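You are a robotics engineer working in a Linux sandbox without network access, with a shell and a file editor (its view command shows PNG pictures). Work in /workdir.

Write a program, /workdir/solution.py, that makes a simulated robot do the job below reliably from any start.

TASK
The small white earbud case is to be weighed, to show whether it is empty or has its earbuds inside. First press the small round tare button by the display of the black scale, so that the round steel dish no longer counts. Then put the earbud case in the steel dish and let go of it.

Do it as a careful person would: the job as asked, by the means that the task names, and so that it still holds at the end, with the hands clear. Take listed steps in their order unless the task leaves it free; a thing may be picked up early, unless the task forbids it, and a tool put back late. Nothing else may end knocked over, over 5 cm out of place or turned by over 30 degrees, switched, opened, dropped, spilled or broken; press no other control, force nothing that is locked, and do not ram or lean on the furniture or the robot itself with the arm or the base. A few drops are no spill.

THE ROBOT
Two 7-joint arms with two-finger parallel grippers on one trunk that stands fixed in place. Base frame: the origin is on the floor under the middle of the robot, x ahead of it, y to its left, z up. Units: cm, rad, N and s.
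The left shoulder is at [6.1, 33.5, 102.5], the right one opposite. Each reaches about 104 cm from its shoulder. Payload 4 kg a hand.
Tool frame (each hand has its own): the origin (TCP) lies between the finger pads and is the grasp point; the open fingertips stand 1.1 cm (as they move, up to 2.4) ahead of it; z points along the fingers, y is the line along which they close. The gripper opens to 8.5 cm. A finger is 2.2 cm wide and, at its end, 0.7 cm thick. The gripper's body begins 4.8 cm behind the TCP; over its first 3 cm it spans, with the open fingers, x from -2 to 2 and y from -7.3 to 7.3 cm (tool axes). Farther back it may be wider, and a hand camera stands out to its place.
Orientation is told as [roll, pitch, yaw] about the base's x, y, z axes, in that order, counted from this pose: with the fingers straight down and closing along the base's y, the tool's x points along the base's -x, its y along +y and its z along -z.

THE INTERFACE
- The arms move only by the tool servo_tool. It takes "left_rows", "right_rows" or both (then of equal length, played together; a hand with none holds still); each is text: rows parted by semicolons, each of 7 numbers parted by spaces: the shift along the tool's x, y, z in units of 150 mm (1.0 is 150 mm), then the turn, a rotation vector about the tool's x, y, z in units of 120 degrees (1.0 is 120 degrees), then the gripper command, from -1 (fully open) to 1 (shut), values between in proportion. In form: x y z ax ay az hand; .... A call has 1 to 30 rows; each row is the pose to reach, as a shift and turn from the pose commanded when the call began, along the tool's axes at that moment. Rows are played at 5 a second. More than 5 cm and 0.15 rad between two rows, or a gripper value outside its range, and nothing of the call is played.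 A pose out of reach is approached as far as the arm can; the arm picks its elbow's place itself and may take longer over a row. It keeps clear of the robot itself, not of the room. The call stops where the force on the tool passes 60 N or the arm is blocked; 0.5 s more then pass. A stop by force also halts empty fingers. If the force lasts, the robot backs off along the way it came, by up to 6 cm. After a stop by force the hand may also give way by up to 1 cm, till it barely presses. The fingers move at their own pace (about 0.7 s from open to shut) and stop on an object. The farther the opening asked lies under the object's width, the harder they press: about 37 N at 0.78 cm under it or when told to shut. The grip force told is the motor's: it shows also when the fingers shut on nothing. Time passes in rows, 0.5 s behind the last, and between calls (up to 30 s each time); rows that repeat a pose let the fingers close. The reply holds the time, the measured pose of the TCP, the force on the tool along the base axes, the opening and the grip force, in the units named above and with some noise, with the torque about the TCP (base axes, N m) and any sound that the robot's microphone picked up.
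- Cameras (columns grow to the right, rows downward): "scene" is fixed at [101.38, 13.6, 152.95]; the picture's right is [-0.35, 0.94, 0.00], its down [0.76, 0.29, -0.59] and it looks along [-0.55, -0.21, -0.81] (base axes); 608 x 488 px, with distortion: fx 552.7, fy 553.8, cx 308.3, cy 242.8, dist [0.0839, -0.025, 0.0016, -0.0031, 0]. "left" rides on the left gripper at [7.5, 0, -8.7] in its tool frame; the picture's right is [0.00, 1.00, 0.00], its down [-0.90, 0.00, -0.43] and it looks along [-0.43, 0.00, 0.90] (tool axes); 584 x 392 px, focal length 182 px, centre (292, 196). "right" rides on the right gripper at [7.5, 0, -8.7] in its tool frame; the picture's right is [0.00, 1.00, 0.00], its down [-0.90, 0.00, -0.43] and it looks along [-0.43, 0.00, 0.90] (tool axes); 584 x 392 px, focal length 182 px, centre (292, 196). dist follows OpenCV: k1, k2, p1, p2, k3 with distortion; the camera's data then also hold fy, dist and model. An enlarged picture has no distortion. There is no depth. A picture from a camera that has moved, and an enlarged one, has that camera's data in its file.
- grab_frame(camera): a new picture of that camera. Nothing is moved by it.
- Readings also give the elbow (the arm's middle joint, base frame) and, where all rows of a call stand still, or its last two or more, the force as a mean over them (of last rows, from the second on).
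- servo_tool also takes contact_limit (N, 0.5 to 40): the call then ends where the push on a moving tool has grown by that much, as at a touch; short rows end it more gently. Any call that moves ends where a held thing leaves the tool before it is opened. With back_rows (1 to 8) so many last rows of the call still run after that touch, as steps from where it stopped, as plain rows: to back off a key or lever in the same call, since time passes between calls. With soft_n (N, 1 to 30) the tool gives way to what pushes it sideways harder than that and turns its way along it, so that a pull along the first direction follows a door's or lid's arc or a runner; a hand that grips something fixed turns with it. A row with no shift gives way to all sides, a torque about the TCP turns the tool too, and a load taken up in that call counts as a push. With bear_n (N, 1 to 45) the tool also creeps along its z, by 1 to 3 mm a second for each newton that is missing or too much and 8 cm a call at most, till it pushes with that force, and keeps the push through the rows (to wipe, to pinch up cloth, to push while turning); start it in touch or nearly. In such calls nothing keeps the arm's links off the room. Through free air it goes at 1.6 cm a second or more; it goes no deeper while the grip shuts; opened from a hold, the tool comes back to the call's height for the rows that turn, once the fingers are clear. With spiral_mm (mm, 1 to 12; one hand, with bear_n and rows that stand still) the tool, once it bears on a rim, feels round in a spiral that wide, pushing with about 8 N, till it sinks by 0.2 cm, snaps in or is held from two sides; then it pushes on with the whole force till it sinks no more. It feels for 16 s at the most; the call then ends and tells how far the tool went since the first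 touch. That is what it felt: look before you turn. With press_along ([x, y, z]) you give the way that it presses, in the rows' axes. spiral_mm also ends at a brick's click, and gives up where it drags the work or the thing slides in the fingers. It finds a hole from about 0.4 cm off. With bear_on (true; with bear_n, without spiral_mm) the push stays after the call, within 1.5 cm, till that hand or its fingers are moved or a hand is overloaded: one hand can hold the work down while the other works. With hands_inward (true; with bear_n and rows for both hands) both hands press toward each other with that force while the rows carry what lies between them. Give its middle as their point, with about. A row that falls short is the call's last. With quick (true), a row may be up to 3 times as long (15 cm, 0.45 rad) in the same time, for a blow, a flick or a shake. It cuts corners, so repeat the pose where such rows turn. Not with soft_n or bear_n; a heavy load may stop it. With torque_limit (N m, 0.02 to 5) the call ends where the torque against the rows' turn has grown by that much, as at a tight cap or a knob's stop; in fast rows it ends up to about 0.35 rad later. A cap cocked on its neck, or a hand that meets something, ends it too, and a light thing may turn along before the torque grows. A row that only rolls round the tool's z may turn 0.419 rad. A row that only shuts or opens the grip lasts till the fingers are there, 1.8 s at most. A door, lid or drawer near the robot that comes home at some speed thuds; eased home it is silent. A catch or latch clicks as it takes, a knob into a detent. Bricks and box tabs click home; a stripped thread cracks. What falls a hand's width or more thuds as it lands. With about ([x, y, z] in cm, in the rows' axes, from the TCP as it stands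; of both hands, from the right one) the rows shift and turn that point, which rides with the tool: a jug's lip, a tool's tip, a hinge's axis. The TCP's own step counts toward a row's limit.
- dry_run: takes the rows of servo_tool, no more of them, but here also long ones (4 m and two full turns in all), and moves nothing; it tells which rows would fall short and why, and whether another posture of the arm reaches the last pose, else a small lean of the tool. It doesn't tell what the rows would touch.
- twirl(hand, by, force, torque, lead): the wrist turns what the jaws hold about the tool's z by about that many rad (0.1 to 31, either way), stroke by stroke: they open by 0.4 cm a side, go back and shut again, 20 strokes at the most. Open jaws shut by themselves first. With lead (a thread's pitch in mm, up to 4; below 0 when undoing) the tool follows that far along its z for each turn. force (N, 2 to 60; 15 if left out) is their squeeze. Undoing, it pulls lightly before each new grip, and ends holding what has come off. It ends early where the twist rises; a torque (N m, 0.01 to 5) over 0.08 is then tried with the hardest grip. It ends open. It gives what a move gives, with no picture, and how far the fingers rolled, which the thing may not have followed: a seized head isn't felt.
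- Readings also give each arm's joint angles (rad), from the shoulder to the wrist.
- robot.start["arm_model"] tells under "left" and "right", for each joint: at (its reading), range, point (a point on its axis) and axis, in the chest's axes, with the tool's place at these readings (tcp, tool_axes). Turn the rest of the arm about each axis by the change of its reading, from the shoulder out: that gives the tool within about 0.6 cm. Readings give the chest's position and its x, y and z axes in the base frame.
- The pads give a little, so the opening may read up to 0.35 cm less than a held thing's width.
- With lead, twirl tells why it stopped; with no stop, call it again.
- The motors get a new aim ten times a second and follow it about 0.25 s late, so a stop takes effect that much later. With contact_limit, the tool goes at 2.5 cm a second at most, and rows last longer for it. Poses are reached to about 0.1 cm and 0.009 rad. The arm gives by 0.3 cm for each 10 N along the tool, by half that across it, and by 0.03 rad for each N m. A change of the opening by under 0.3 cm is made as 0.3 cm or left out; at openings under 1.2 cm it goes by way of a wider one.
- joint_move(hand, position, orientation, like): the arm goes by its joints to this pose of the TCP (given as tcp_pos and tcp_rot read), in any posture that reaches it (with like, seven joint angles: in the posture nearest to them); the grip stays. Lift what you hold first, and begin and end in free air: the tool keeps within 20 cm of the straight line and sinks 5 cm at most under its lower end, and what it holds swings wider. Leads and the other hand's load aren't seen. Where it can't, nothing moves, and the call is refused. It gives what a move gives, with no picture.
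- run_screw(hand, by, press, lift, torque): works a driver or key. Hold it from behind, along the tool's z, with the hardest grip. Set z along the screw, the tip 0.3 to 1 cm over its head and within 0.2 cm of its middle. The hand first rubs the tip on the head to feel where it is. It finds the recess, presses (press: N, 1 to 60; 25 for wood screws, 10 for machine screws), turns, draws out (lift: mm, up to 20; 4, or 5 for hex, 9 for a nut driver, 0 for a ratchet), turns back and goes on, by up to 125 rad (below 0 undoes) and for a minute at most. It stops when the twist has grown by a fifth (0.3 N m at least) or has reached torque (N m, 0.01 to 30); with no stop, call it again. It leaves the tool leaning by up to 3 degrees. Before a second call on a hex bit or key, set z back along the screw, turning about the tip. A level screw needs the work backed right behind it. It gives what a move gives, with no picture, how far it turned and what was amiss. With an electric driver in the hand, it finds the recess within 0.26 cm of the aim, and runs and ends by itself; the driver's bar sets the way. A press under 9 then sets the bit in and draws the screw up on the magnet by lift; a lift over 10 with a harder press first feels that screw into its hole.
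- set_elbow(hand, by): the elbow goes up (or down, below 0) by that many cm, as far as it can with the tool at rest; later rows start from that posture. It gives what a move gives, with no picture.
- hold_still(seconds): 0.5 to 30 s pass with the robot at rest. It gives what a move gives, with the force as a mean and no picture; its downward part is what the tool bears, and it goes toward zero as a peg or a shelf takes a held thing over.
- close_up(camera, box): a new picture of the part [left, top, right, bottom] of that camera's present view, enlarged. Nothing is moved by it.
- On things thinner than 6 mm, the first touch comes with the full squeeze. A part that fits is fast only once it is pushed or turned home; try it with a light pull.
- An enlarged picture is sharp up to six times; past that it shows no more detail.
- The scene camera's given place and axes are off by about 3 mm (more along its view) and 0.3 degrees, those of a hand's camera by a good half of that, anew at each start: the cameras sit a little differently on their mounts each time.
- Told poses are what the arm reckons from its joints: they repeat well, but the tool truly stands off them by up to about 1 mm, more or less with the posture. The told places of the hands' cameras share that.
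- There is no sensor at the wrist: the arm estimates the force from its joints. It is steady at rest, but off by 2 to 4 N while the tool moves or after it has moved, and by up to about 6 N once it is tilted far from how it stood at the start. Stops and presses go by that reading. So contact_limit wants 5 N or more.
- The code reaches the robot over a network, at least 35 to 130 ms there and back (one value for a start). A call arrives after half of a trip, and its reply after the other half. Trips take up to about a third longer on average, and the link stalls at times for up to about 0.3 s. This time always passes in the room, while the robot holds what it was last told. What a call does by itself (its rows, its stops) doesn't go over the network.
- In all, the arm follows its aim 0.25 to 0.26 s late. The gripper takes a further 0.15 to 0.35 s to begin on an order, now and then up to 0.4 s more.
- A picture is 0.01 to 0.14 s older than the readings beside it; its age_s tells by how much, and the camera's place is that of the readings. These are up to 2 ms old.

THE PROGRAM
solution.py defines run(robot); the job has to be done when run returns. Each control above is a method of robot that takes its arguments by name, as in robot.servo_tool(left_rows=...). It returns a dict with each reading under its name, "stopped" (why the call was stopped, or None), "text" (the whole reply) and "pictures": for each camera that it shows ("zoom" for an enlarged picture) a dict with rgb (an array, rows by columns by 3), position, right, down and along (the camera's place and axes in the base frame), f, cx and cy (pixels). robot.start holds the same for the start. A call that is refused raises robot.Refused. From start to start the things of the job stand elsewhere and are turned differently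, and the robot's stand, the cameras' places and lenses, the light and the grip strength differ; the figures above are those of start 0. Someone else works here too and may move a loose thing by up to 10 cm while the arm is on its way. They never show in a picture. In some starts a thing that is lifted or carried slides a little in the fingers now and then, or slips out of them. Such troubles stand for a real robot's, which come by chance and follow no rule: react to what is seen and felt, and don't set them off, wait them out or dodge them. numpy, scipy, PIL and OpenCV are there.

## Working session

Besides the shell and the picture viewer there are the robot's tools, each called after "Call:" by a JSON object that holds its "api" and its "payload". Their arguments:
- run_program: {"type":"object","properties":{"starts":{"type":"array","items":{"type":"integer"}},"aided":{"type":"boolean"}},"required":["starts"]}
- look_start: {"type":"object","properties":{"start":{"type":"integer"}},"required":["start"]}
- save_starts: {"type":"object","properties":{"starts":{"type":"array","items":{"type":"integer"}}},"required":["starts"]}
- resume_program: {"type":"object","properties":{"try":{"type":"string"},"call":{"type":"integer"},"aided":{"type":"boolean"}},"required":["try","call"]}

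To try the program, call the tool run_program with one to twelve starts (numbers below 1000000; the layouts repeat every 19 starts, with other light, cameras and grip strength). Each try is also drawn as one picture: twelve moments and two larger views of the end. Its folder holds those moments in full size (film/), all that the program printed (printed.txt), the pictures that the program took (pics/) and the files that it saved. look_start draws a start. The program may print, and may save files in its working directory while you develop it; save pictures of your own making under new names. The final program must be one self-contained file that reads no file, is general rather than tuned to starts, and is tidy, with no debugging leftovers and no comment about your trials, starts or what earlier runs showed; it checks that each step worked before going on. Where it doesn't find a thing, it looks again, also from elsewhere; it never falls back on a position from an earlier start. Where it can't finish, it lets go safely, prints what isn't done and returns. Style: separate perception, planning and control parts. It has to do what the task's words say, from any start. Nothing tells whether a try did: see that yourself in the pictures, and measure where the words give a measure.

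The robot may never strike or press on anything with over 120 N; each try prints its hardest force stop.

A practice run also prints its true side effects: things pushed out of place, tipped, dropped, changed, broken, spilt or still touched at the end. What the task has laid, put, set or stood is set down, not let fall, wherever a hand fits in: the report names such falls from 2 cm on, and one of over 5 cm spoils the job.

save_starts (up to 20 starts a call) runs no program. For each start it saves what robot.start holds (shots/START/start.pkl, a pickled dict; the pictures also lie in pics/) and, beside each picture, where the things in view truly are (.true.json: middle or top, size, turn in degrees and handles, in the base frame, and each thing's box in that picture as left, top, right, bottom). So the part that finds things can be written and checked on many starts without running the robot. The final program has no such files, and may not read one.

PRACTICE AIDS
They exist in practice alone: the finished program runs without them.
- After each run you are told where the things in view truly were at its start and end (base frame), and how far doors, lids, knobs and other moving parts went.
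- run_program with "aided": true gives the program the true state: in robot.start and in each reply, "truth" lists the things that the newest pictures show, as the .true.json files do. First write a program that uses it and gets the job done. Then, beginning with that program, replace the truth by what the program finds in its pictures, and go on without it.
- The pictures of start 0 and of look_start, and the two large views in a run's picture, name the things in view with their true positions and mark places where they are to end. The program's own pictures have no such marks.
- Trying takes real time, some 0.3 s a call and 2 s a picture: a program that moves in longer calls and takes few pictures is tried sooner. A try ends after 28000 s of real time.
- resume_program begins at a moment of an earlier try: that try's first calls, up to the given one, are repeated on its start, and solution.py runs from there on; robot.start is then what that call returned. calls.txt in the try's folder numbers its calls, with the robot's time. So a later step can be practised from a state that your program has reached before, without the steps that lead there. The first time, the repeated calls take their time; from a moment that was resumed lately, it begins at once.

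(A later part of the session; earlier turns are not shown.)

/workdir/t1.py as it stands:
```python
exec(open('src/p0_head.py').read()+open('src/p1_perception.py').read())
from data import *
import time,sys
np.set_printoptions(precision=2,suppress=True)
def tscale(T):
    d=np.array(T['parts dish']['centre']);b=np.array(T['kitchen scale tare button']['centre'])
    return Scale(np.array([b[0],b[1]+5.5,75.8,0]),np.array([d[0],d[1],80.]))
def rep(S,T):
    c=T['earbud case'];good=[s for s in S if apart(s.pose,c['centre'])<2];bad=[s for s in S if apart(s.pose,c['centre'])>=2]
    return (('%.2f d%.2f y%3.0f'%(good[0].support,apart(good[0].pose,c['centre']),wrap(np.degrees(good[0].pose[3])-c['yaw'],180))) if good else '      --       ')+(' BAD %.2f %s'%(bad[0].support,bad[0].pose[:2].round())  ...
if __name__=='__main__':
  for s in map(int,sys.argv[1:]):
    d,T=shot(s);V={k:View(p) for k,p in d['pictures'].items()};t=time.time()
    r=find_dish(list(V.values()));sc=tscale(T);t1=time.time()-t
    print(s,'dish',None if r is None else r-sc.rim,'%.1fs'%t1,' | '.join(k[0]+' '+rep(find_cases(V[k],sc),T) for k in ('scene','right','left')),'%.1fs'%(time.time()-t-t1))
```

```bash
cd /workdir && wc -l src/*.py && cat build.sh && cat src/p0_head.py src/p1_perception.py
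```

```text
  123 src/aided.py
   33 src/dev.py
   97 src/p0_head.py
  333 src/p1_perception.py
  192 src/p2_planning.py
  123 src/p3_control.py
  334 src/p4_job.py
 1235 total
cat src/p0_head.py src/p1_perception.py src/p2_planning.py src/p3_control.py src/p4_job.py > solution.py
for f in "$@"; do cat src/$f.py >> solution.py; done
python3 -m py_compile solution.py
"""Tare a kitchen scale, then set an earbud case down in the steel dish on it.

Lengths are in cm and angles in rad, in the robot's base frame. The pose of a
thing is [x, y, z, yaw]; the pose of a hand is a position and a matrix of axes.
"""
from dataclasses import dataclass
from itertools import product

import cv2
import numpy as np
from scipy.spatial.transform import Rotation

# ======================================================================
# Shapes of the things
# ======================================================================

CASE_SIZE = np.array([5.0, 4.6, 2.0])
CASE_CORNER, CASE_EDGE = 1.35, 0.6      # radii of its corners and of its edges

SCALE_SIZE = np.array([22.0, 17.0, 1.8])
# Places on the scale count from the display's middle, with x toward the dish.
DISPLAY_SIZE = np.array([2.4, 6.0])
SCALE_MIDDLE = np.array([8.6, 0.0, 0.0])
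BUTTON_TOP = np.array([0.0, -5.5, 0.3])
BUTTON_RADIUS, BUTTON_TRAVEL = 0.9, 0.2

DISH_RADIUS, DISH_HEIGHT, DISH_DEPTH = 7.5, 4.2, 2.8

WORKSPACE_MIDDLE, WORKSPACE_HALF = np.array([72.0, 0.0]), np.array([38.0, 65.0])
RIM_HEIGHTS = np.arange(66.0, 96.0, 1.25)

UP = np.array([0.0, 0.0, 1.0])


def turn(axis, angle):
    return Rotation.from_euler(axis, angle).as_matrix()


def level(angle):
    """The horizontal unit vector at this angle from the base's x."""
    return np.array([np.cos(angle), np.sin(angle), 0.0])


def bearing(vector):
    return np.arctan2(vector[1], vector[0])


def wrap(angle, period=2 * np.pi):
    return (angle + period / 2) % period - period / 2


def apart(a, b):
    """Horizontal distance between points."""
    return np.linalg.norm(np.asarray(a)[..., :2] - np.asarray(b)[..., :2], axis=-1)


def to_base(pose, points):
    return np.asarray(points) @ turn("z", pose[3]).T + pose[:3]


def to_local(pose, points):
    return (np.asarray(points) - pose[:3]) @ turn("z", pose[3])


@dataclass
class Scale:
    """Where the scale and its dish stand."""

    display: np.ndarray     # pose of the display's middle
    rim: np.ndarray         # middle of the dish's rim

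    @property
    def desk_height(self):
        return self.display[2] - SCALE_SIZE[2]

    @property
    def dish_floor(self):
        return self.rim - DISH_DEPTH * UP

    def beyond_edge(self, points):
        """Horizontal distance from the scale's platform; below zero over it."""
        excess = np.abs(to_local(self.display, points) - SCALE_MIDDLE)[..., :2] - SCALE_SIZE[:2] / 2
        return np.linalg.norm(np.maximum(excess, 0), axis=-1) + np.minimum(excess.max(axis=-1), 0)

    def in_dish(self, point):
        return apart(point, self.rim) < DISH_RADIUS - 1.5

    def surface_under(self, point):
        if self.in_dish(point):
            return self.dish_floor[2]
        return self.display[2] if self.beyond_edge(point[:3]) < 0 else self.desk_height

    def set_platform_height(self, height):
        self.display[2] = height
        self.rim[2] = height + DISH_HEIGHT


# ======================================================================
# Perception: pictures in, poses out
# ======================================================================

class View:
    """One picture together with the camera that took it."""

    def __init__(self, picture):
        self.position = np.asarray(picture["position"], float)
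        self.axes = np.array([picture["right"], picture["down"], picture["along"]], float)
        self.focal = np.array([picture["f"], picture.get("fy", picture["f"])], float)
        self.centre = np.array([picture["cx"], picture["cy"]], float) - 0.5
        self.dist = picture.get("dist")
        self.rgb = cv2.GaussianBlur(np.asarray(picture["rgb"], np.float32), (0, 0), 0.6)
        self.whiteness = self.rgb.min(axis=2)
        self.size = np.array(self.whiteness.shape[::-1])

    def project(self, points):
        """Pixels of points; far outside the picture for those that the lens cannot see."""
        local = (np.asarray(points, float) - self.position) @ self.axes.T
        depth = np.maximum(local[..., 2], 1e-3)
        x, y = local[..., 0] / depth, local[..., 1] / depth
        r2 = np.minimum(x * x + y * y, 100)
        unseen = r2 > (9 if self.dist is None else 1.2)
        if self.dist is not None:
            k1, k2, p1, p2, k3 = self.dist
            gain = 1 + r2 * (k1 + r2 * (k2 + r2 * k3))
            x, y = (x * gain + 2 * p1 * x * y + p2 * (r2 + 2 * x * x),
                    y * gain + p1 * (r2 + 2 * y * y) + 2 * p2 * x * y)
        return np.where(unseen[..., None], -1e4, np.stack([x, y], axis=-1) * self.focal + self.centre)

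    def shows(self, point):
        pixel = self.project(point)
        return bool(np.all((pixel >= 0) & (pixel < self.size)))

    def pixels_per_cm(self, point):
        return self.focal[0] / max((point - self.position) @ self.axes[2], 1.0)

    def sample(self, pixels, colour=False):
        """Whiteness (or colour) at a 2-D array of pixels; NaN outside the picture."""
        pixels = pixels.astype(np.float32)
        return cv2.remap(self.rgb if colour else self.whiteness, pixels[..., 0], pixels[..., 1],
                         cv2.INTER_LINEAR, borderValue=(np.nan,) * 3)

    def from_above(self, pose, half, step, colour=False):
        """The level plane round a pose as if seen from above, and the points of that map."""
        xs, ys = (np.arange(-h, h + step / 2, step) for h in np.broadcast_to(half, 2))
        points = to_base(pose, np.stack(np.meshgrid(xs, ys, [0.0], indexing="ij"), axis=-1)[:, :, 0])
        return self.sample(self.project(points), colour), points

    def box_round(self, point, radius):
        """The part of the picture that holds a level square round the point, or None."""
        corners = self.project(point + radius * np.array([[1, 1, 0], [1, -1, 0], [-1, 1, 0], [-1, -1, 0]]))
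        if not self.shows(point):
            return None
        low, high = np.clip(corners.min(axis=0), 0, self.size), np.clip(corners.max(axis=0), 0, self.size)
        return [int(v) for v in (*low, *high)] if np.all(high - low > 12) else None


@dataclass
class Sighting:
    pose: np.ndarray
    support: float          # share of the outline that lies on a sharp edge in the pictures


# ---- outlines

def circle(radius, count=96):
    return radius * np.array([level(a) for a in np.linspace(0, 2 * np.pi, count, endpoint=False)])


def rounded_rectangle(size, radius, z=0.0):
    corners = [(1, 1), (-1, 1), (-1, -1), (1, -1)]
    return np.array([np.append((size[:2] / 2 - radius) * corner, z) + radius * level((k + part) * np.pi / 2)
                     for k, corner in enumerate(corners) for part in np.linspace(0, 1, 7)])


def spread_evenly(loop, spacing_of, count):
    """Points along a closed loop, at equal distances along its counterpart spacing_of."""
    loop, spacing_of = np.vstack([loop, loop[:1]]), np.vstack([spacing_of, spacing_of[:1]])
    run = np.append(0, np.cumsum(np.linalg.norm(np.diff(spacing_of, axis=0), axis=1)))
    marks = np.linspace(0, run[-1], count, endpoint=False)
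    return np.stack([np.interp(marks, run, loop[:, k]) for k in range(3)], axis=1)


def case_surface():
    """Points on the lit part of the case, which leaves out its shaded underside."""
    rings = []
    for slope in np.radians([-30, -0.1, 0.1, 30, 60, 90]):
        inset = CASE_EDGE * (1 - np.cos(slope))
        z = np.sign(slope) * (CASE_SIZE[2] / 2 - CASE_EDGE) + CASE_EDGE * np.sin(slope)
        rings.append(rounded_rectangle(CASE_SIZE - 2 * inset, CASE_CORNER - inset, z))
    return np.vstack(rings)


CASE_SURFACE = case_surface()
RIM_LOOP = circle(DISH_RADIUS)
DISPLAY_LOOP = spread_evenly(*[rounded_rectangle(DISPLAY_SIZE, 0.05)] * 2, 64)


def case_outline(view, pose):
    pixels = view.project(to_base(pose, CASE_SURFACE))
    hull = cv2.convexHull(pixels.astype(np.float32), returnPoints=False).ravel()
    return spread_evenly(CASE_SURFACE[hull], pixels[hull], 64)


def rim_outline(view, pose):
    return RIM_LOOP


def display_outline(view, pose):
    return DISPLAY_LOOP


# ---- matching outlines to edges

def ring_response(flat, radius, blur, noise, bright_inside):
    """For each cell of a map, how well edges round it form a ring (radius and blur in cells)."""
    smooth = cv2.GaussianBlur(flat, (0, 0), 0.8)
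    slope = np.nan_to_num(np.gradient(smooth, axis=0) + 1j * np.gradient(smooth, axis=1))
    order = 1 if bright_inside else 2
    field = (-slope / (np.abs(slope) + noise)) ** order
    span = np.arange(-int(radius + 3 * blur), int(radius + 3 * blur) + 1)
    offset = span[:, None] + 1j * span[None, :]
    weight = np.exp(-0.5 * ((np.abs(offset) - radius) / blur) ** 2)
    kernel = weight / weight.sum() * np.exp(1j * order * np.angle(offset))
    return sum(cv2.filter2D(np.float32(part(field)), -1, np.float32(part(kernel)), borderType=cv2.BORDER_CONSTANT)
               for part in (np.real, np.imag))


def peaks(response, points, count, spacing):
    """The points of a map's highest local maxima."""
    top = (response >= cv2.dilate(response, np.ones((spacing, spacing)))) & (response > 0.02)
    return points[top][np.argsort(-response[top])[:count]]


def edges_near(view, points, reach, contrast, bright_inside):
    """Search across a projected loop for sharp edges, which soft glare does not have.

    Returns the loop's pixels and outward normals, the distance to each edge and
    whether there is one, and the length in pixels that counts as one unit.
    """
    pixels = view.project(points)
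    tangent = np.roll(pixels, -1, axis=0) - np.roll(pixels, 1, axis=0)
    tangent /= np.linalg.norm(tangent, axis=1, keepdims=True) + 1e-9
    normal = tangent[:, ::-1] * [1, -1]
    normal *= np.sign(np.sum(normal * (pixels - pixels.mean(axis=0))))
    scale = view.pixels_per_cm(points.mean(axis=0))
    unit = max(1.0, 0.07 * scale)
    count = int(np.ceil(2 * max(reach * scale / unit, 1.5)))
    steps = np.arange(-count - 8, count + 9) / 2
    across = pixels[:, None] + unit * steps[None, :, None] * normal[:, None]
    profile = np.mean([view.sample(across + k * unit * tangent[:, None]) for k in (-1, 0, 1)], axis=0)
    drop = np.nan_to_num(profile[:, :-4] - profile[:, 4:])
    drop = np.maximum(drop, 0) if bright_inside else np.abs(drop)
    sharp = drop[:, 6:-6] - np.maximum(np.minimum(drop[:, :-12], drop[:, 12:]), 0)
    steps = steps[8:-8]
    best = np.argmax(sharp * (1 - 0.5 * (2 * steps / count) ** 2), axis=1)
    rows = np.arange(len(best))
    before, at, after = (drop[rows, best + k] for k in (5, 6, 7))
    between = np.clip(0.5 * (after - before) / np.maximum(2 * at - before - after, 1e-3), -1, 1)
    found = (sharp[rows, best] > contrast) & (at >= np.maximum(before, after) * 0.85)
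    return pixels, normal, unit * (steps[best] + between / 2), found, unit


def fit_outline(views, outline, pose, free, reach, contrast=14, bright_inside=True, tolerance=0.16):
    """Move the free parts of a pose until the thing's outline lies on edges in the views."""
    pose = np.array(pose, float)
    nudges = 0.01 * np.eye(4)[list(free)]
    for span in reach * np.array([1, 1, 0.6, 0.45, 0.35, 0.3]):
        slopes, gaps, support = [], [], []
        for view in views:
            loop = outline(view, pose)
            pixels, normal, gap, found, unit = edges_near(view, to_base(pose, loop), span, contrast, bright_inside)
            moved = np.array([view.project(to_base(pose + nudge, loop)) - pixels for nudge in nudges])
            scale = view.pixels_per_cm(pose[:3])
            trust = max(0.5 * span * scale, 0.7 * unit)
            weight = found / np.sqrt(1 + (gap / trust) ** 2) / unit
            slopes.append((moved * normal).sum(axis=2).T / 0.01 * weight[:, None])
            gaps.append(gap * weight)
            support.append(np.mean(found & (np.abs(gap) < max(tolerance * scale, 0.9))))
        slopes, gaps = np.vstack(slopes), np.concatenate(gaps)
        pose[list(free)] += np.linalg.solve(slopes.T @ slopes + 4 * np.eye(len(free)), slopes.T @ gaps)
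    return Sighting(pose, max(support))


# ---- the scale

def find_dish(views):
    """Search the workspace, height by height, for the rim on which the views agree."""
    step, best = 0.35, []
    for height in RIM_HEIGHTS:
        total = 0
        for view in views:
            flat, points = view.from_above(np.append(WORKSPACE_MIDDLE, [height, 0]), WORKSPACE_HALF, step)
            total = total + np.maximum(ring_response(flat, (DISH_RADIUS - 0.15) / step, 0.9, 3, False), 0)
        best.append((total.max(), points.reshape(-1, 3)[total.argmax()]))
    return refit_dish(views, max(best, key=lambda entry: entry[0])[1], free=(0, 1, 2))


def refit_dish(views, rim, free=(0, 1)):
    seen = fit_outline(views, rim_outline, np.append(rim, 0), free, reach=1.0, tolerance=0.3)
    return seen.pose[:3] if seen.support > 0.45 else None


def track_dish(view, rim, radius):
    """Find the rim again at its known height, within a radius of where it was."""
    step = 0.2
    flat, points = view.from_above(np.append(rim, 0), radius + DISH_RADIUS + 1, step)
    response = ring_response(flat, (DISH_RADIUS - 0.15) / step, 1.2, 3, False)
    response[apart(points, rim) > radius] = 0
    return refit_dish([view], points.reshape(-1, 3)[response.argmax()])


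def find_display(view, rim):
    """Search all round the dish for the bright rectangle of the display."""
    step = 0.1
    inner, outer = np.round(DISPLAY_SIZE / step).astype(int), np.round(DISPLAY_SIZE / step).astype(int) + 10
    guesses = []
    for yaw in np.radians(np.arange(0, 360, 12)):
        middle = np.append(rim - 11 * level(yaw) - DISH_HEIGHT * UP, yaw)
        flat, points = view.from_above(middle, (5.0, 8.0), step)
        flat = np.nan_to_num(flat, nan=128)
        core, whole = (cv2.boxFilter(flat, -1, tuple(size[::-1]), normalize=False) for size in (inner, outer))
        response = core / inner.prod() - (whole - core) / (outer.prod() - inner.prod())
        guesses.append((response.max(), np.append(points.reshape(-1, 3)[response.argmax()], yaw)))
    guesses.sort(key=lambda entry: -entry[0])
    seen = max((fit_display(view, pose) for _, pose in guesses[:8]), key=lambda s: s.support)
    return seen.pose if seen.support > 0.75 else None


def fit_display(view, pose):
    return fit_outline([view], display_outline, pose, (0, 1, 3), reach=0.8)


def find_button(view, display):
    """The top of the round button with its white T beside the display, or None."""
    step = 0.04
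    span = np.arange(-1.2, 1.2 + step / 2, step)
    x, y = span[:, None], span[None, :]
    letter = (np.abs(x - 0.41) < 0.11) & (np.abs(y) < 0.46) | (np.abs(x) < 0.5) & (np.abs(y) < 0.13)
    pattern = np.float32(letter + 0.4 * (np.hypot(x, y) < BUTTON_RADIUS))
    flat, points = view.from_above(np.append(to_base(display, BUTTON_TOP), display[3]), 2.4, step)
    if np.isnan(flat).all():
        return None
    flat = np.nan_to_num(flat, nan=np.nanmedian(flat))
    flat, pattern = (cv2.GaussianBlur(m, (0, 0), 1.5) - cv2.GaussianBlur(m, (0, 0), 10) for m in (flat, pattern))
    response = cv2.matchTemplate(flat, pattern, cv2.TM_CCOEFF_NORMED)
    row, column = np.array(np.unravel_index(response.argmax(), response.shape)) + len(span) // 2
    return points[row, column] if response.max() > 0.55 else None


def read_display(view, display):
    """"zero" or "weight" for what the display shows; None where it cannot be made out."""
    seen = fit_display(view, display)
    step = 0.03
    flat, _ = view.from_above(seen.pose, DISPLAY_SIZE / 2 - 0.12, step)
    if seen.support < 0.85 or np.isnan(flat).any():
        return None
    ink, paper = np.percentile(flat, [2, 75])
    _, labels, boxes, _ = cv2.connectedComponentsWithStats(np.uint8(flat < (ink + paper) / 2))
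    signs = sorted((k for k in range(1, len(boxes)) if boxes[k, 4] * step ** 2 > 0.08), key=lambda k: boxes[k, 0])
    if paper - ink < 35 or len(signs) < 2:
        return None
    first, last = boxes[signs[0]], boxes[signs[-1]]
    if abs((first[0] + last[0] + last[2]) - flat.shape[1]) * step > 0.6:
        return None     # the text is centred, so some of it is washed out or hidden
    # Along the map's columns the unit comes first and the digits follow.
    left, top, width, height, _ = last
    digit = labels[top:top + height, left:left + width] == signs[-1]
    hollow = not digit[height // 3:-height // 3, width // 2].any()
    even = np.mean(digit == digit[::-1, ::-1]) > 0.8 and np.mean(digit == digit[::-1]) > 0.8
    return "zero" if len(signs) == 2 and hollow and even else "weight"


# ---- the case

def white_share(view, pose):
    """How much of the top of a case at this pose would be white in the view."""
    top = np.append(pose[:3] + CASE_SIZE[2] / 2 * UP, pose[3])
    rgb, _ = view.from_above(top, CASE_SIZE[:2] / 2 - 0.7, 0.2, colour=True)
    low, high = np.nan_to_num(rgb.min(axis=2)), np.nan_to_num(rgb.max(axis=2))
    return float(np.mean((low > 105) & (low > 0.72 * high)))


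def fit_case(view, point, yaws=np.radians([0, 45, 90, 135]), **edge_options):
    """The best fit of the case's outline near a point."""
    fits = (fit_outline([view], case_outline, np.append(point, yaw), (0, 1, 3), 0.9, **edge_options) for yaw in yaws)
    seen = max(fits, key=lambda s: s.support)
    return Sighting(seen.pose, seen.support if white_share(view, seen.pose) > 0.8 else 0.0)


def find_cases(view, scale, near=WORKSPACE_MIDDLE, half=WORKSPACE_HALF):
    """Whatever looks like the case on the desk or on the scale's platform, best first."""
    step, found = 0.2, []
    flat, points = view.from_above(np.append(near[:2], [scale.desk_height + 1.3, 0]), half, step)
    response = ring_response(flat, 2.65 / step, 1.8, 15, True)
    for point in peaks(response, points, 14, 15):
        ray = (point - view.position) / (point - view.position)[2]
        for surface in (scale.desk_height, scale.display[2]):
            start = point + ray * (surface - scale.desk_height) - 0.3 * UP
            beyond = scale.beyond_edge(start)
            if not scale.in_dish(start) and (beyond < 1 if surface > scale.desk_height else beyond > -1):
                found.append(fit_case(view, start))
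    return sorted((s for s in found if s.support > 0.45), key=lambda s: -s.support)


def rank_cases(views, scale):
    """Places where the case may lie, led by those that several views show well."""
    groups = []
    for view in views:
        for seen in find_cases(view, scale):
            merit = max(seen.support - 0.5, 0) * min(view.pixels_per_cm(seen.pose[:3]) / 5, 1)
            group = next((g for g in groups if apart(g[0][1], seen.pose) < 2), None)
            if group is None:
                groups.append([(merit, seen.pose)])
            else:
                group.append((merit, seen.pose))
    groups.sort(key=lambda g: -sum(merit for merit, _ in g))
    return [max(g, key=lambda entry: entry[0])[1] for g in groups]


def find_case_in_dish(view, scale):
    """The best fit of the case on the dish's floor, which may be as bright as the case."""
    step = 0.1
    flat, points = view.from_above(np.append(scale.dish_floor + 1.3 * UP, 0), DISH_RADIUS, step)
    response = ring_response(flat, 2.65 / step, 3, 2, False)
    response[apart(points, scale.rim) > 4] = 0
    fits = [fit_case(view, point - 0.3 * UP, contrast=5, bright_inside=False)
            for point in peaks(response, points, 4, 9)]
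    return max(fits, key=lambda s: s.support, default=Sighting(None, 0.0))
```

```bash
cd /workdir && cat src/p2_planning.py src/p3_control.py
```

```text
# ======================================================================
# Planning: poses of things in, poses of hands out
# ======================================================================

FINGERS_DOWN = np.diag([-1.0, 1.0, -1.0])
CAMERA_ON_HAND = np.array([7.5, 0.0, -8.7])
FULL_OPENING, APPROACH_OPENING = 8.5, 7.6

FINGERTIP_GAP = 0.28        # left under the fingertips when they grip
RIM_GAP = 1.9               # left under the case when it crosses the rim
HOVER_HEIGHT = 10.0
SPARE_REACH = 1.5
STEEPEST_TILT_IN_DISH = np.radians(37.5)
TILTS = np.radians(np.arange(0, 56, 2.5))


def hand_axes(heading, tilt, rolled):
    """Fingers that lean forward by tilt along the heading and close across it.

    The hand's camera is on the robot's side, or on the far side when rolled.
    """
    return turn("z", heading) @ turn("y", -tilt) @ FINGERS_DOWN @ turn("z", np.pi * rolled)


def fingertip_lead(opening):
    """How far the fingertips, which swing on links, stand ahead of the TCP."""
    link = 5.7
    return 2.35 - link + np.sqrt(link ** 2 - (opening / 2 - 0.5) ** 2)


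def hand_points(opening):
    """Points on the outside of the hand, in tool axes, as it closes on the case."""
    tip, pad = fingertip_lead(CASE_SIZE[1]), opening / 2
    boxes = [((-1.1, 1.1), (-pad - 0.8, -2.3, 2.3, pad + 0.8), (tip, tip - 1.2)),
             ((-1.2, 1.2), (-pad - 1.4, pad + 1.4), (tip - 1.2, -1.5)),
             ((-1.6, 1.6), (-pad - 3.2, pad + 3.2), (-2.2, -3.5)),
             ((-2.0, 2.0), (-7.3, -3.6, 0.0, 3.6, 7.3), (-4.8, -7.8)),
             ((-5.8, 9.3), (-2.0, 2.0), (-7.8, -11.5)),
             ((-4.5, 4.5), (-4.5, 0.0, 4.5), (-10.0, -14.0, -18.0))]
    return np.array([point for box in boxes for point in product(*box)])


@dataclass
class Limb:
    """What planning needs to know of an arm."""

    side: str
    shoulder: np.ndarray
    length: float           # shoulder to wrist, stretched
    hand_length: float      # wrist to TCP

    @classmethod
    def from_start(cls, start, side):
        model = start["arm_model"][side]
        shoulder, elbow, wrist = np.array(model["point"])[[1, 3, 5]]
        return cls(side, shoulder @ np.array(start["chest axes"]) + start["chest position"],
                   np.linalg.norm(elbow - shoulder) + np.linalg.norm(wrist - elbow),
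                   np.linalg.norm(model["tcp"] - wrist))

    @property
    def outward(self):
        return 1 if self.side == "left" else -1

    def bearing_to(self, point):
        return bearing(point[:3] - self.shoulder)

    def reaches(self, position, axes):
        wrist = position - self.hand_length * axes[:, 2]
        return np.linalg.norm(wrist - self.shoulder) < self.length - SPARE_REACH

    def unrolled_axes(self, point, tilt):
        """Axes for a hand near the point, turned outward enough to spare the last joint."""
        heading = self.outward * max(0.0, self.outward * self.bearing_to(point) + np.radians(22))
        return hand_axes(heading, tilt, rolled=False)


def plan_rest(limb, desk_height):
    position = np.array([45.0, limb.shoulder[1], desk_height + 30])
    return position, limb.unrolled_axes(position, 0.0)


def plan_scale_views(limb, rim):
    """Hand poses that show the scale; slanted ones first, as lamps mirror in it from above."""
    for azimuth, slant, distance in [(0, 43, 36), (-25, 46, 34), (25, 46, 34), (0, 30, 32),
                                     (-65, 40, 36), (65, 40, 36), (0, 12, 34)]:
        slant = np.radians(slant)
        camera = rim - DISH_HEIGHT * UP + distance * (np.cos(slant) * UP - np.sin(slant) * level(np.radians(azimuth)))
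        axes = limb.unrolled_axes(camera, max(slant - np.radians(25), 0))
        position = camera - axes @ CAMERA_ON_HAND
        if limb.reaches(position, axes):
            yield position, axes


def plan_desk_views(limb, desk_height):
    """High hand poses whose pictures together cover this arm's side of the desk."""
    for x, y, tilt in [(50, 20, 20), (66, 24, 30), (64, 4, 30), (60, 44, 25)]:
        position = np.array([x, limb.outward * y, desk_height + 25])
        axes = hand_axes(0.0, np.radians(tilt), rolled=True)
        if limb.reaches(position, axes):
            yield position, axes


def plan_press(limb, button):
    """The hand pose, as upright as reach allows, at which shut fingertips meet the button."""
    for tilt in TILTS[TILTS < np.radians(30)]:
        axes = limb.unrolled_axes(button, tilt)
        position = button - fingertip_lead(0.0) * axes[:, 2] + 0.5 * np.sin(tilt) * UP
        if limb.reaches(position + HOVER_HEIGHT * UP, axes):
            return position, axes
    return None


@dataclass
class Grasp:
    limb: Limb
    heading: float
    tilt: float
    release_tilt: float
    opening: float

    @property
    def axes(self):
        return hand_axes(self.heading, self.tilt, rolled=True)

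    @property
    def lead(self):
        """How far the held case's middle lies ahead of the TCP."""
        lowest = fingertip_lead(CASE_SIZE[1]) * np.cos(self.tilt) + np.sin(self.tilt)
        return (FINGERTIP_GAP + lowest - CASE_SIZE[2] / 2) / np.cos(self.tilt)

    def position(self, case):
        return case[:3] - self.lead * self.axes[:, 2]

    def release(self, scale):
        """The hand pose at which the held case meets the middle of the dish's floor."""
        axes = hand_axes(self.limb.bearing_to(scale.rim), self.release_tilt, rolled=True)
        slant = abs(self.release_tilt - self.tilt)
        rise = CASE_SIZE[2] / 2 + (CASE_SIZE[0] / 2 - CASE_EDGE) * np.sin(slant)
        return scale.dish_floor + rise * UP - self.lead * axes[:, 2], axes

    def over_dish(self, scale):
        position, axes = self.release(scale)
        return position + (DISH_DEPTH + RIM_GAP) * UP, axes


def clearances(points, scale):
    """The least distances of points from the dish and from the scale's platform."""
    def distance(sideways, above):
        outside = np.hypot(np.maximum(sideways, 0), np.maximum(above, 0))
        return np.min(outside + np.minimum(np.maximum(sideways, above), 0))
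    return (distance(apart(points, scale.rim) - DISH_RADIUS, points[:, 2] - scale.rim[2]),
            distance(scale.beyond_edge(points), points[:, 2] - scale.display[2]))


def plan_grasps(limb, case, scale):
    """(cost, grasp) for all ways in which this arm can take the case to the dish.

    Best are upright hands, square to the case and well clear of the scale, that
    can keep their tilt so that the case arrives level.
    """
    release_tilts = [tilt for tilt in TILTS[TILTS <= STEEPEST_TILT_IN_DISH + 1e-6]
                     if limb.reaches(*Grasp(limb, 0.0, tilt, tilt, 0.0).over_dish(scale))]
    if not release_tilts:
        return
    lift = scale.rim[2] + RIM_GAP - scale.desk_height
    outlines = {opening: hand_points(opening) for opening in (APPROACH_OPENING, 6.4)}
    for quarter, skew in product(range(4), np.radians([0, -10, 10, -20, 20, -35, 35])):
        heading = wrap(case[3] + quarter * np.pi / 2 + skew)
        swing = abs(wrap(heading - limb.bearing_to(case)))
        if swing > np.radians(110):
            continue
        for tilt, opening in product(TILTS, outlines):
            grasp = Grasp(limb, heading, tilt, min(release_tilts, key=lambda t: abs(t - tilt)), opening)
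            position, axes = grasp.position(case), grasp.axes
            if not (limb.reaches(position, axes) and limb.reaches(position + lift * UP, axes)):
                continue
            points = position + outlines[opening] @ axes.T
            to_dish, to_platform = clearances(points, scale)
            if to_dish > 0.3 and to_platform > 0.15 and points[:, 2].min() > scale.desk_height + 0.1:
                yield (np.degrees(tilt + 4 * abs(tilt - grasp.release_tilt) + 3 * abs(skew) + 0.25 * swing)
                       + 20 * (APPROACH_OPENING - opening) - 25 * min(to_dish, 1.5) - 25 * min(to_platform, 1.0)), grasp


def plan_case_views(grasp, case):
    """Hand positions above the grasp, far enough apart to move lamp glare off the case."""
    ahead, beside = level(grasp.heading), level(grasp.heading + np.pi / 2)
    for forward, sideways, up in [(-4, 0, 0), (-11, 0, 1), (-7, 7, 2), (-7, -7, 2)]:
        position = grasp.position(case) + forward * ahead + sideways * beside + (HOVER_HEIGHT + up) * UP
        if grasp.limb.reaches(position, grasp.axes):
            yield position


# ======================================================================
# Control: the robot's arms and cameras
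# ======================================================================

SHIFT_UNIT, TURN_UNIT, MOST_ROWS = 15.0, np.radians(120), 30


class Unfinished(Exception):
    """The job cannot go on; the message says why."""


class Cameras:
    def __init__(self, robot):
        self.robot = robot

    def grab(self, name):
        return View(self.robot.grab_frame(camera=name)["pictures"][name])

    def enlarge(self, name, view, point, radius):
        """A closer picture of the surroundings of a point in the camera's present view, or None."""
        box = view.box_round(point[:3], radius)
        return box and View(self.robot.close_up(camera=name, box=box)["pictures"]["zoom"])


class Arm:
    def __init__(self, robot, side, readings):
        self.robot, self.side, self.readings = robot, side, readings
        self.limb = Limb.from_start(robot.start, side)
        self.opening = FULL_OPENING
        model = robot.start["arm_model"][side]
        self.roll_sense = np.sign(np.dot(model["axis"][6], np.array(model["tool_axes"])[:, 2]))
        self.roll_middle = model["at"][6] - np.sign(model["at"][6]) * np.pi / 2

    def reading(self, name):
        return self.readings[f"{self.side}_{name}"]

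    @property
    def position(self):
        return np.array(self.reading("tcp_pos"), float)

    @property
    def axes(self):
        return Rotation.from_euler("xyz", self.reading("tcp_rot")).as_matrix() @ FINGERS_DOWN

    @property
    def rolled(self):
        """Whether the hand's camera is on its far side."""
        return self.axes[:, 0] @ level(self.limb.bearing_to(self.position)) > 0

    def holds_something(self):
        return self.opening == 0 and self.reading("width") > 1.2

    def rows(self, poses):
        here, axes, grip = self.position, self.axes, 1 - 2 * self.opening / FULL_OPENING
        rows = ([*(position - here) @ axes / SHIFT_UNIT,
                 *Rotation.from_matrix(axes.T @ aim).as_rotvec() / TURN_UNIT, grip] for position, aim in poses)
        return {f"{self.side}_rows": "; ".join(" ".join(f"{v:.5f}" for v in row) for row in rows)}

    def play(self, poses, **options):
        reply = self.robot.servo_tool(**self.rows(poses), **options)
        self.readings.update(reply)
        return reply

    def wait(self, seconds):
        self.readings.update(self.robot.hold_still(seconds=seconds))

    def can_pass(self, poses):
        return f"{self.side} hand would fall short" not in self.robot.dry_run(**self.rows(poses))

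    def grip(self, opening):
        self.opening = opening
        self.play([(self.position, self.axes)])

    def line_to(self, position, axes):
        """The pose at each share of the straight way to a pose, the way's length and its turn.

        A long roll goes the way round that keeps the last joint in its range.
        """
        here, now = self.position, self.axes
        _, _, z, w = Rotation.from_matrix(now.T @ axes).as_quat(canonical=True)
        roll = 2 * np.arctan2(z, w)
        if abs(roll) > np.pi / 2:
            joint = self.reading("joint angles")[6]
            roll = min(roll, roll - np.sign(roll) * 2 * np.pi,
                       key=lambda r: abs(joint + self.roll_sense * r - self.roll_middle))
        swing = Rotation.from_matrix(now.T @ axes @ turn("z", -roll)).as_rotvec()

        def pose_at(share):
            return (here + share * (position - here),
                    now @ Rotation.from_rotvec(share * swing).as_matrix() @ turn("z", share * roll))
        return pose_at, np.linalg.norm(position - here), np.hypot(np.linalg.norm(swing), roll)

    def move(self, position, axes=None, pace=4.0):
        """Go straight to a pose, easing in and out; tells whether the hand arrived."""
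        axes = self.axes if axes is None else axes
        for _ in range(5):
            pose_at, length, angle = self.line_to(position, axes)
            needed = int(np.ceil(1.5 * max(length / pace, angle / 0.135, 1)))
            legs = int(np.ceil(needed / (MOST_ROWS - 1)))
            times = np.linspace(0, 1, int(np.ceil(needed / legs)) + 1)[1:]
            shares = np.append(times ** 2 * (3 - 2 * times), 1) / legs
            if self.play([pose_at(share) for share in shares])["stopped"]:
                return False
            _, length, angle = self.line_to(position, axes)
            if length < 0.5 and angle < 0.04:
                return True
        return False

    def feel(self, position, force, pace):
        """Go straight toward a position until something pushes back with this force."""
        pose_at, length, _ = self.line_to(position, self.axes)
        count = int(np.clip(np.ceil(length / pace), 1, MOST_ROWS - 2))
        shares = np.append(np.arange(1, count + 1) / count, [1, 1])
        return self.play([pose_at(share) for share in shares], contact_limit=force)

    def rise_to(self, height):
        """Come straight up off the work, then on up toward the shoulder, where reach is left."""
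        for goal, back in ((min(height, self.position[2] + 5), 0.0), (height, 0.5)):
            rise = goal - self.position[2]
            if rise > 0.5:
                self.move(self.position + rise * (UP - back * level(self.limb.bearing_to(self.position))))
```

```bash
cd /workdir && cat src/p4_job.py src/dev.py; cat t2.py data.py m.py
```

```text
# ======================================================================
# The job
# ======================================================================

PRESS_FORCES = (9, 12, 16, 20)
CARRY_ATTEMPTS = 12


class Job:
    def __init__(self, robot):
        readings = dict(robot.start)
        self.start_views = {name: View(picture) for name, picture in robot.start["pictures"].items()}
        self.arms = {side: Arm(robot, side, readings) for side in ("left", "right")}
        self.cameras = Cameras(robot)
        self.scale = None
        self.height_felt = False
        self.tared = False
        self.carrier = None
        self.picked_from = None     # the hand pose at which the case was last gripped
        self.last_seen = None       # where the case was last known to be
        self.blocked = []           # (place, heading) of grasps that could not be made

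    # ---- keeping out of the way

    @property
    def desk_height(self):
        if self.scale is None:
            return min(arm.position[2] for arm in self.arms.values()) - 28
        return self.scale.desk_height

    def other(self, arm):
        return next(a for a in self.arms.values() if a is not arm)

    def rest(self, arm):
        position, axes = plan_rest(arm.limb, self.desk_height)
        if np.linalg.norm(arm.position - position) > 3:
            arm.rise_to(self.desk_height + 14)
            arm.move(position, hand_axes(0.0, 0.0, rolled=True) if arm.rolled else axes)

    def wind_up(self):
        """Put back whatever is still held, and take both hands away."""
        for arm in self.arms.values():
            if arm.holds_something():
                position, axes = self.picked_from
                arm.rise_to(position[2] + 7)
                arm.move(np.append(position[:2], arm.position[2]), axes)
                arm.feel(position - 0.5 * UP, force=6, pace=0.4)
                arm.grip(APPROACH_OPENING)
            self.rest(arm)

    def tour_desk(self):
        """Yield the cameras to look with: as they stand, with the hands away, then from over the desk."""
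        yield ["scene", *self.arms]
        for arm in self.arms.values():
            self.rest(arm)
        yield ["scene", *self.arms]
        for arm in self.arms.values():
            arm.opening = FULL_OPENING
            for position, axes in plan_desk_views(arm.limb, self.desk_height):
                if arm.move(position, axes):
                    yield [arm.side, "scene"]
            self.rest(arm)

    # ---- the scale

    def locate_dish(self):
        rim = None if self.scale else find_dish(list(self.start_views.values()))
        tour = self.tour_desk()
        while rim is None:
            names = next(tour, None)
            if names is None:
                raise Unfinished("the steel dish was not found")
            rim = find_dish([self.cameras.grab(name) for name in names])
        if self.height_felt:
            rim[2] = self.scale.rim[2]
        self.scale = Scale(np.append(rim - DISH_HEIGHT * UP, 0.0), rim)

    def inspect_scale(self, arm):
        """Look at the scale from one place after another; yields each view that shows its display."""
        self.rest(self.other(arm))
        arm.opening = FULL_OPENING
        for position, axes in plan_scale_views(arm.limb, self.scale.rim):
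            if not arm.move(position, axes):
                continue
            wide = self.cameras.grab(arm.side)
            rim = track_dish(wide, self.scale.rim, radius=12)
            close = None if rim is None else self.cameras.enlarge(arm.side, wide, rim - DISH_HEIGHT * UP, 15)
            if close is None:
                continue
            if self.height_felt:
                rim = refit_dish([close], rim)
            else:
                rim = refit_dish([close, self.cameras.grab("scene")], rim, free=(0, 1, 2))
            display = None if rim is None else find_display(close, rim)
            if display is not None:
                self.scale = Scale(display, rim)
                yield close

    def locate_button(self, arm):
        for view in self.inspect_scale(arm):
            button = find_button(view, self.scale.display)
            if button is not None:
                return button
        return None

    def read_scale(self, arm):
        for view in self.inspect_scale(arm):
            shown = read_display(view, self.scale.display)
            if shown:
                return shown
        return None

    def press(self, arm, button, force):
        """Press the button once with shut fingers; tells whether it clicked."""
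        pose = plan_press(arm.limb, button)
        if pose is None:
            raise Unfinished("the tare button is out of reach")
        position, axes = pose
        arm.opening = 0
        if not arm.move(position + (DISH_HEIGHT + 2) * UP, axes):
            return False
        arm.feel(position + 1.2 * UP, force=10, pace=0.5)
        if arm.position[2] > position[2] + 2.2:
            arm.rise_to(position[2] + HOVER_HEIGHT)
            return False
        arm.move(position + 1.2 * UP, axes)
        clicked = "click" in arm.feel(position - 1.2 * UP, force, pace=0.15)["text"]
        felt = arm.position[2] - position[2] + BUTTON_TRAVEL
        if clicked and abs(felt) < 1.2:
            self.scale.set_platform_height(self.scale.display[2] + felt)
            self.height_felt = True
        arm.rise_to(position[2] + 6)
        return clicked

    def tare(self):
        self.locate_dish()
        arm = min(self.arms.values(), key=lambda a: apart(a.limb.shoulder, self.scale.rim))
        for force in PRESS_FORCES:
            button = self.locate_button(arm)
            if button is None:
                self.locate_dish()
                arm = self.other(arm)
                continue
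            clicked = self.press(arm, button, force)
            shown = self.read_scale(arm)
            if shown == "zero" or (shown is None and clicked):
                print("Tared: the display shows zero." if shown else "Tared by the click; the display is unreadable.")
                self.tared = True
                self.rest(arm)
                return
            print("The scale is not tared yet.")
        raise Unfinished("the tare button was not found or had no effect")

    # ---- finding the case

    def locate_case(self, names):
        """The case's pose off the dish, proven in an enlarged picture from these cameras, or None."""
        views = {name: self.cameras.grab(name) for name in names}
        for guess in rank_cases(views.values(), self.scale)[:3]:
            expected = self.last_seen is not None and apart(guess, self.last_seen) < 12
            for name in sorted(views, key=lambda n: -views[n].pixels_per_cm(guess[:3])):
                close = self.cameras.enlarge(name, views[name], guess, 7)
                seen = close and max(find_cases(close, self.scale, guess, 5), key=lambda s: s.support, default=None)
                if seen and seen.support > (0.7 if expected else 0.82):
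                    return seen.pose
        return None

    def search_for_case(self):
        """The case's pose, or None if it turns out to lie in the dish."""
        for stage, names in enumerate(self.tour_desk()):
            case = self.locate_case(names)
            if case is not None:
                self.last_seen = case
                return case
            if stage == 0 and self.picked_from and self.case_is_weighed(set_down=False):
                return None
        raise Unfinished("the earbud case was not found")

    def case_is_weighed(self, set_down):
        """Whether the case lies in the dish and counts on the display."""
        self.rest(self.carrier)
        reader = self.other(self.carrier)
        shown = self.read_scale(reader)
        if shown == "zero" or (shown == "weight" and set_down):
            return shown == "weight"
        for name in ("scene", reader.side):
            close = self.cameras.enlarge(name, self.cameras.grab(name), self.scale.dish_floor, DISH_RADIUS + 2)
            if close and find_case_in_dish(close, self.scale).support > 0.6:
                return True
        return False

    # ---- moving the case

    def choose_grasp(self, case):
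        def is_free(grasp):
            return not any(apart(place, case) < 1.5 and abs(wrap(heading - grasp.heading)) < 0.15
                           for place, heading in self.blocked)
        options = [(cost, grasp) for arm in self.arms.values()
                   for cost, grasp in plan_grasps(arm.limb, case, self.scale) if is_free(grasp)]
        if not options:
            raise Unfinished("no hand can grip the earbud case where it lies")
        return min(options, key=lambda option: option[0])[1]

    def hover_over(self, case):
        """Bring a hand above the case, following it if it has moved; gives (grasp, case) or None."""
        for _ in range(4):
            grasp = self.choose_grasp(case)
            arm = self.carrier = self.arms[grasp.limb.side]
            self.rest(self.other(arm))
            arm.opening = grasp.opening
            for position in plan_case_views(grasp, case):
                seen = arm.move(position, grasp.axes) and find_cases(self.cameras.grab(arm.side), self.scale, case, 15)
                if seen and seen[0].support > (0.6 if apart(seen[0].pose, case) < 1.5 else 0.85):
                    break
            else:
                return None
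            before, case = case, seen[0].pose
            self.last_seen = case
            if apart(before, case) > 1.5 or abs(wrap(before[3] - case[3], np.pi / 2)) > 0.12:
                continue
            position = grasp.position(case)
            if arm.can_pass([(position, grasp.axes), (position + 7 * UP, grasp.axes),
                             grasp.over_dish(self.scale), grasp.release(self.scale)]):
                return grasp, case
            self.blocked.append((case, grasp.heading))
        return None

    def still_there(self, case):
        """The case's pose in a new picture from the carrying hand, or None if it has moved."""
        view = self.cameras.grab(self.carrier.side)
        seen = fit_case(view, case[:3], yaws=[case[3]])
        if seen.support > 0.5:
            stayed = apart(seen.pose, case) < 0.7 and abs(seen.pose[3] - case[3]) < 0.2
            return seen.pose if stayed else None
        return case if white_share(view, case) > 0.97 else None     # glare may hide its outline

    def pick(self, grasp, case):
        """Go down round the case, checking on the way that it stays put, and grip it."""
        arm = self.carrier
        case = self.still_there(case) if arm.move(grasp.position(case) + 3 * UP, grasp.axes) else None
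        if case is None:
            return False
        position = grasp.position(case)
        arm.move(position + 2.2 * UP, grasp.axes)
        for force in (7, 9):
            if arm.position[2] > position[2] + 0.15:
                arm.feel(position, force, pace=0.4)
        if self.still_there(case) is None:
            return False
        if arm.position[2] > position[2] + 0.7:
            self.blocked.append((case, grasp.heading))
            return False
        arm.grip(0)
        if not CASE_SIZE[1] - 0.6 < arm.reading("width") < np.linalg.norm(CASE_SIZE[:2]):
            arm.grip(grasp.opening)
            return False
        self.picked_from = arm.position, arm.axes
        return True

    def carry(self, position, axes):
        """Move with the case; tells whether it is still in the hand."""
        arm = self.carrier
        for _ in range(2):
            if arm.move(position, axes, pace=2.5) and arm.holds_something():
                return True
            self.last_seen = arm.position
            arm.wait(1.0)
            if not arm.holds_something():
                print("The case slipped out of the fingers.")
                return False
        raise Unfinished("the way to the dish is blocked")

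    def carry_to_dish(self, grasp):
        """Lift the case just higher than the rim and centre it over the dish as seen now."""
        arm = self.carrier
        height = max(grasp.over_dish(self.scale)[0][2], arm.position[2])
        if not self.carry(np.append(arm.position[:2], height), grasp.axes):
            return False
        for _ in range(3):
            if not self.carry(*grasp.over_dish(self.scale)):
                return False
            for name in (arm.side, "scene"):
                rim = track_dish(self.cameras.grab(name), self.scale.rim, radius=12)
                if rim is not None:
                    break
            if rim is None or apart(rim, self.scale.rim) < 1.5:
                break
            self.scale.rim = rim
        return True

    def set_down(self, grasp):
        """Lower the case until the dish's floor bears it, and let go."""
        arm = self.carrier
        position, _ = grasp.release(self.scale)
        for force in (5, 6, 7):
            before = arm.position[2]
            arm.feel(position - 1.0 * UP, force, pace=0.3)
            if not arm.holds_something() or arm.position[2] < position[2] + 0.3 or before - arm.position[2] < 0.15:
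                break
        arm.wait(0.5)
        if not arm.holds_something():
            print("The case slipped out of the fingers.")
            return False
        if not -0.8 < arm.position[2] - position[2] < 2.0:
            raise Unfinished("the dish's floor was not felt where it was seen")
        arm.grip(min(arm.reading("width") + 1.8, FULL_OPENING))
        return True

    def weigh(self):
        for _ in range(CARRY_ATTEMPTS):
            case = self.search_for_case()
            if case is None:
                return
            plan = self.hover_over(case)
            if plan and self.pick(*plan) and self.carry_to_dish(plan[0]) and self.set_down(plan[0]):
                if self.case_is_weighed(set_down=True):
                    return
            else:
                self.carrier.rise_to(self.desk_height + 14)
                self.carrier.grip(FULL_OPENING)
            print("Looking for the case again.")
        raise Unfinished("the earbud case could not be brought into the dish")


def run(robot):
    job = Job(robot)
    try:
        job.tare()
        job.weigh()
        print("Done: the earbud case lies in the dish of the tared scale.")
    except (Unfinished, robot.Refused) as reason:
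        left = "putting the case in the dish" if job.tared else "taring the scale and putting the case in the dish"
        print(f"Not done: {left} ({reason}).")
    job.wind_up()


_run = run
def run(robot):
    import functools, time
    out = open("trace.txt", "w"); depth = [0]
    np.set_printoptions(precision=2, suppress=True, linewidth=200)
    def short(v):
        if isinstance(v, Grasp): return "Grasp(%s h%.0f t%.0f r%.0f o%.1f)" % (v.limb.side, *np.degrees([v.heading, v.tilt, v.release_tilt]), v.opening)
        if isinstance(v, Sighting): return "S(%s %.2f)" % (v.pose, v.support)
        if isinstance(v, (list, tuple)): return "[" + ", ".join(short(x) for x in v[:3]) + "]"
        if isinstance(v, Arm): return v.side
        if isinstance(v, (Job, View, Scale, dict)) or type(v).__name__ == "dict_values": return ""
        if isinstance(v, np.ndarray) and v.ndim > 1: return ""
        return str(v)
    def trace(f):
        @functools.wraps(f)
        def g(*a, **k):
            depth[0] += 1
            try: r = f(*a, **k)
            finally: depth[0] -= 1
            print("  " * depth[0] + f.__name__, " ".join(filter(None, map(short, a))), "->", short(r), file=out, flush=True); return r
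        return g
    for n in "find_dish track_dish refit_dish find_display find_button read_display find_cases rank_cases find_case_in_dish".split(): globals()[n] = trace(globals()[n])
    for n in "press locate_case case_is_weighed choose_grasp hover_over still_there pick carry_to_dish set_down".split(): setattr(Job, n, trace(getattr(Job, n)))
    Arm.can_pass = trace(Arm.can_pass)
    play = Arm.play
    def p(self, poses, **k):
        r = play(self, poses, **k)
        extra = [l[:110] for l in r["text"].split("\n") if not l.startswith(("left_", "right_", "chest", "clock")) and "allow a turn" not in l]
        print("  " * depth[0] + "play t%.1f" % r["clock"], self.side, len(poses), k or "", self.position, "w", self.reading("width"), "F", self.reading("force"), "q4567", self.reading("joint angles")[3:], extra or "", file=out, flush=True); return r
    Arm.play = p
    _run(robot)
from t1 import *
E=list(logs(sys.argv[1]));runs=sorted({e['run'] for e in E})
for run in runs:
    L=[e for e in E if e['run']==run];s=int(run.split('start')[1]);print(run)
    for e in L:
        v=View(e['cam']);T=e['truth'];sc=tscale(T);tag=e['tag'];o=None
        b=np.array(T['kitchen scale tare button']['handles'][0])
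        if tag=='scale_zoom':
            d,_=shot(s);V=[View(p) for p in d['pictures'].values()];r0=find_dish(V)
            r=refit_dish([v,V[0]],track_dish(v,r0,4),(0,1,2));r1=refit_dish([v],r,(0,1,2));dp=find_display(v,r);bt=find_button(v,dp)
            o=(r-sc.rim,r1-sc.rim,dp-sc.display,bt-b,read_display(v,dp))
        elif tag in('panel_zoom','tared_zoom','end_left_zoom'):
            bt=find_button(v,sc.display);o=(None if bt is None else bt-b,read_display(v,sc.display))
            if tag=='tared_zoom' or o[1]!='weight' or bt is None: pass
            else: o=None
        elif tag in('hover','atgrasp','lost','lost2'):
            o=rep(find_cases(v,sc,np.array(T['earbud case']['centre']),15),T)
        elif tag in('overdish','lifted'):
            r=track_dish(v,sc.rim,10);o=(None if r is None else r-sc.rim,)
        if tag in('end_zoom','released','scale_zoom'):
            s_=find_case_in_dish(v,sc);o=(o,'indish',round(s_.support,2),None if s_.pose is None else round(float(apart(s_.pose,T['earbud case']['centre'])),1))
        if o is not None: print('  ',tag,str(o).replace('array','').replace('np.float64',''))
import pickle,glob,json,numpy as np
def logs(pattern='runs/*'):
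    for d in sorted(glob.glob(pattern)):
        try: L=pickle.load(open(d+'/log.pkl','rb'))
        except Exception: continue
        for i,e in enumerate(L):
            if isinstance(e,dict): e['run']=d.split('/')[-1]; e['i']=i; yield e
def shot(s):
    d=pickle.load(open(f'shots/{s}/start.pkl','rb'));T={}
    for c in ['scene','left','right']:
        for t in json.load(open(f'shots/{s}/pics/000_{c}.true.json'))['things']: T[t['name']]=t
    return d,T
import sys,cv2,numpy as np,os
def mont(files,out,cols=3,w=584,h=None):
    ims=[]
    for f in files:
        im=cv2.imread(f) if isinstance(f,str) else f
        hh=h or int(w*392/584)
        s=min(w/im.shape[1],hh/im.shape[0]); im=cv2.resize(im,None,fx=s,fy=s,interpolation=cv2.INTER_AREA if s<1 else cv2.INTER_CUBIC)
        c=np.zeros((hh,w,3),np.uint8); c[:min(hh,im.shape[0]),:min(w,im.shape[1])]=im[:hh,:w]
        if isinstance(f,str): cv2.putText(c,'/'.join(f.split('/')[-3::2]),(3,14),0,0.5,(0,255,255),1)
        ims.append(c)
    while len(ims)%cols: ims.append(np.zeros_like(ims[0]))
    cv2.imwrite(out,np.vstack([np.hstack(ims[i:i+cols]) for i in range(0,len(ims),cols)]))
if __name__=='__main__': mont(sys.argv[2:],sys.argv[1])
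```

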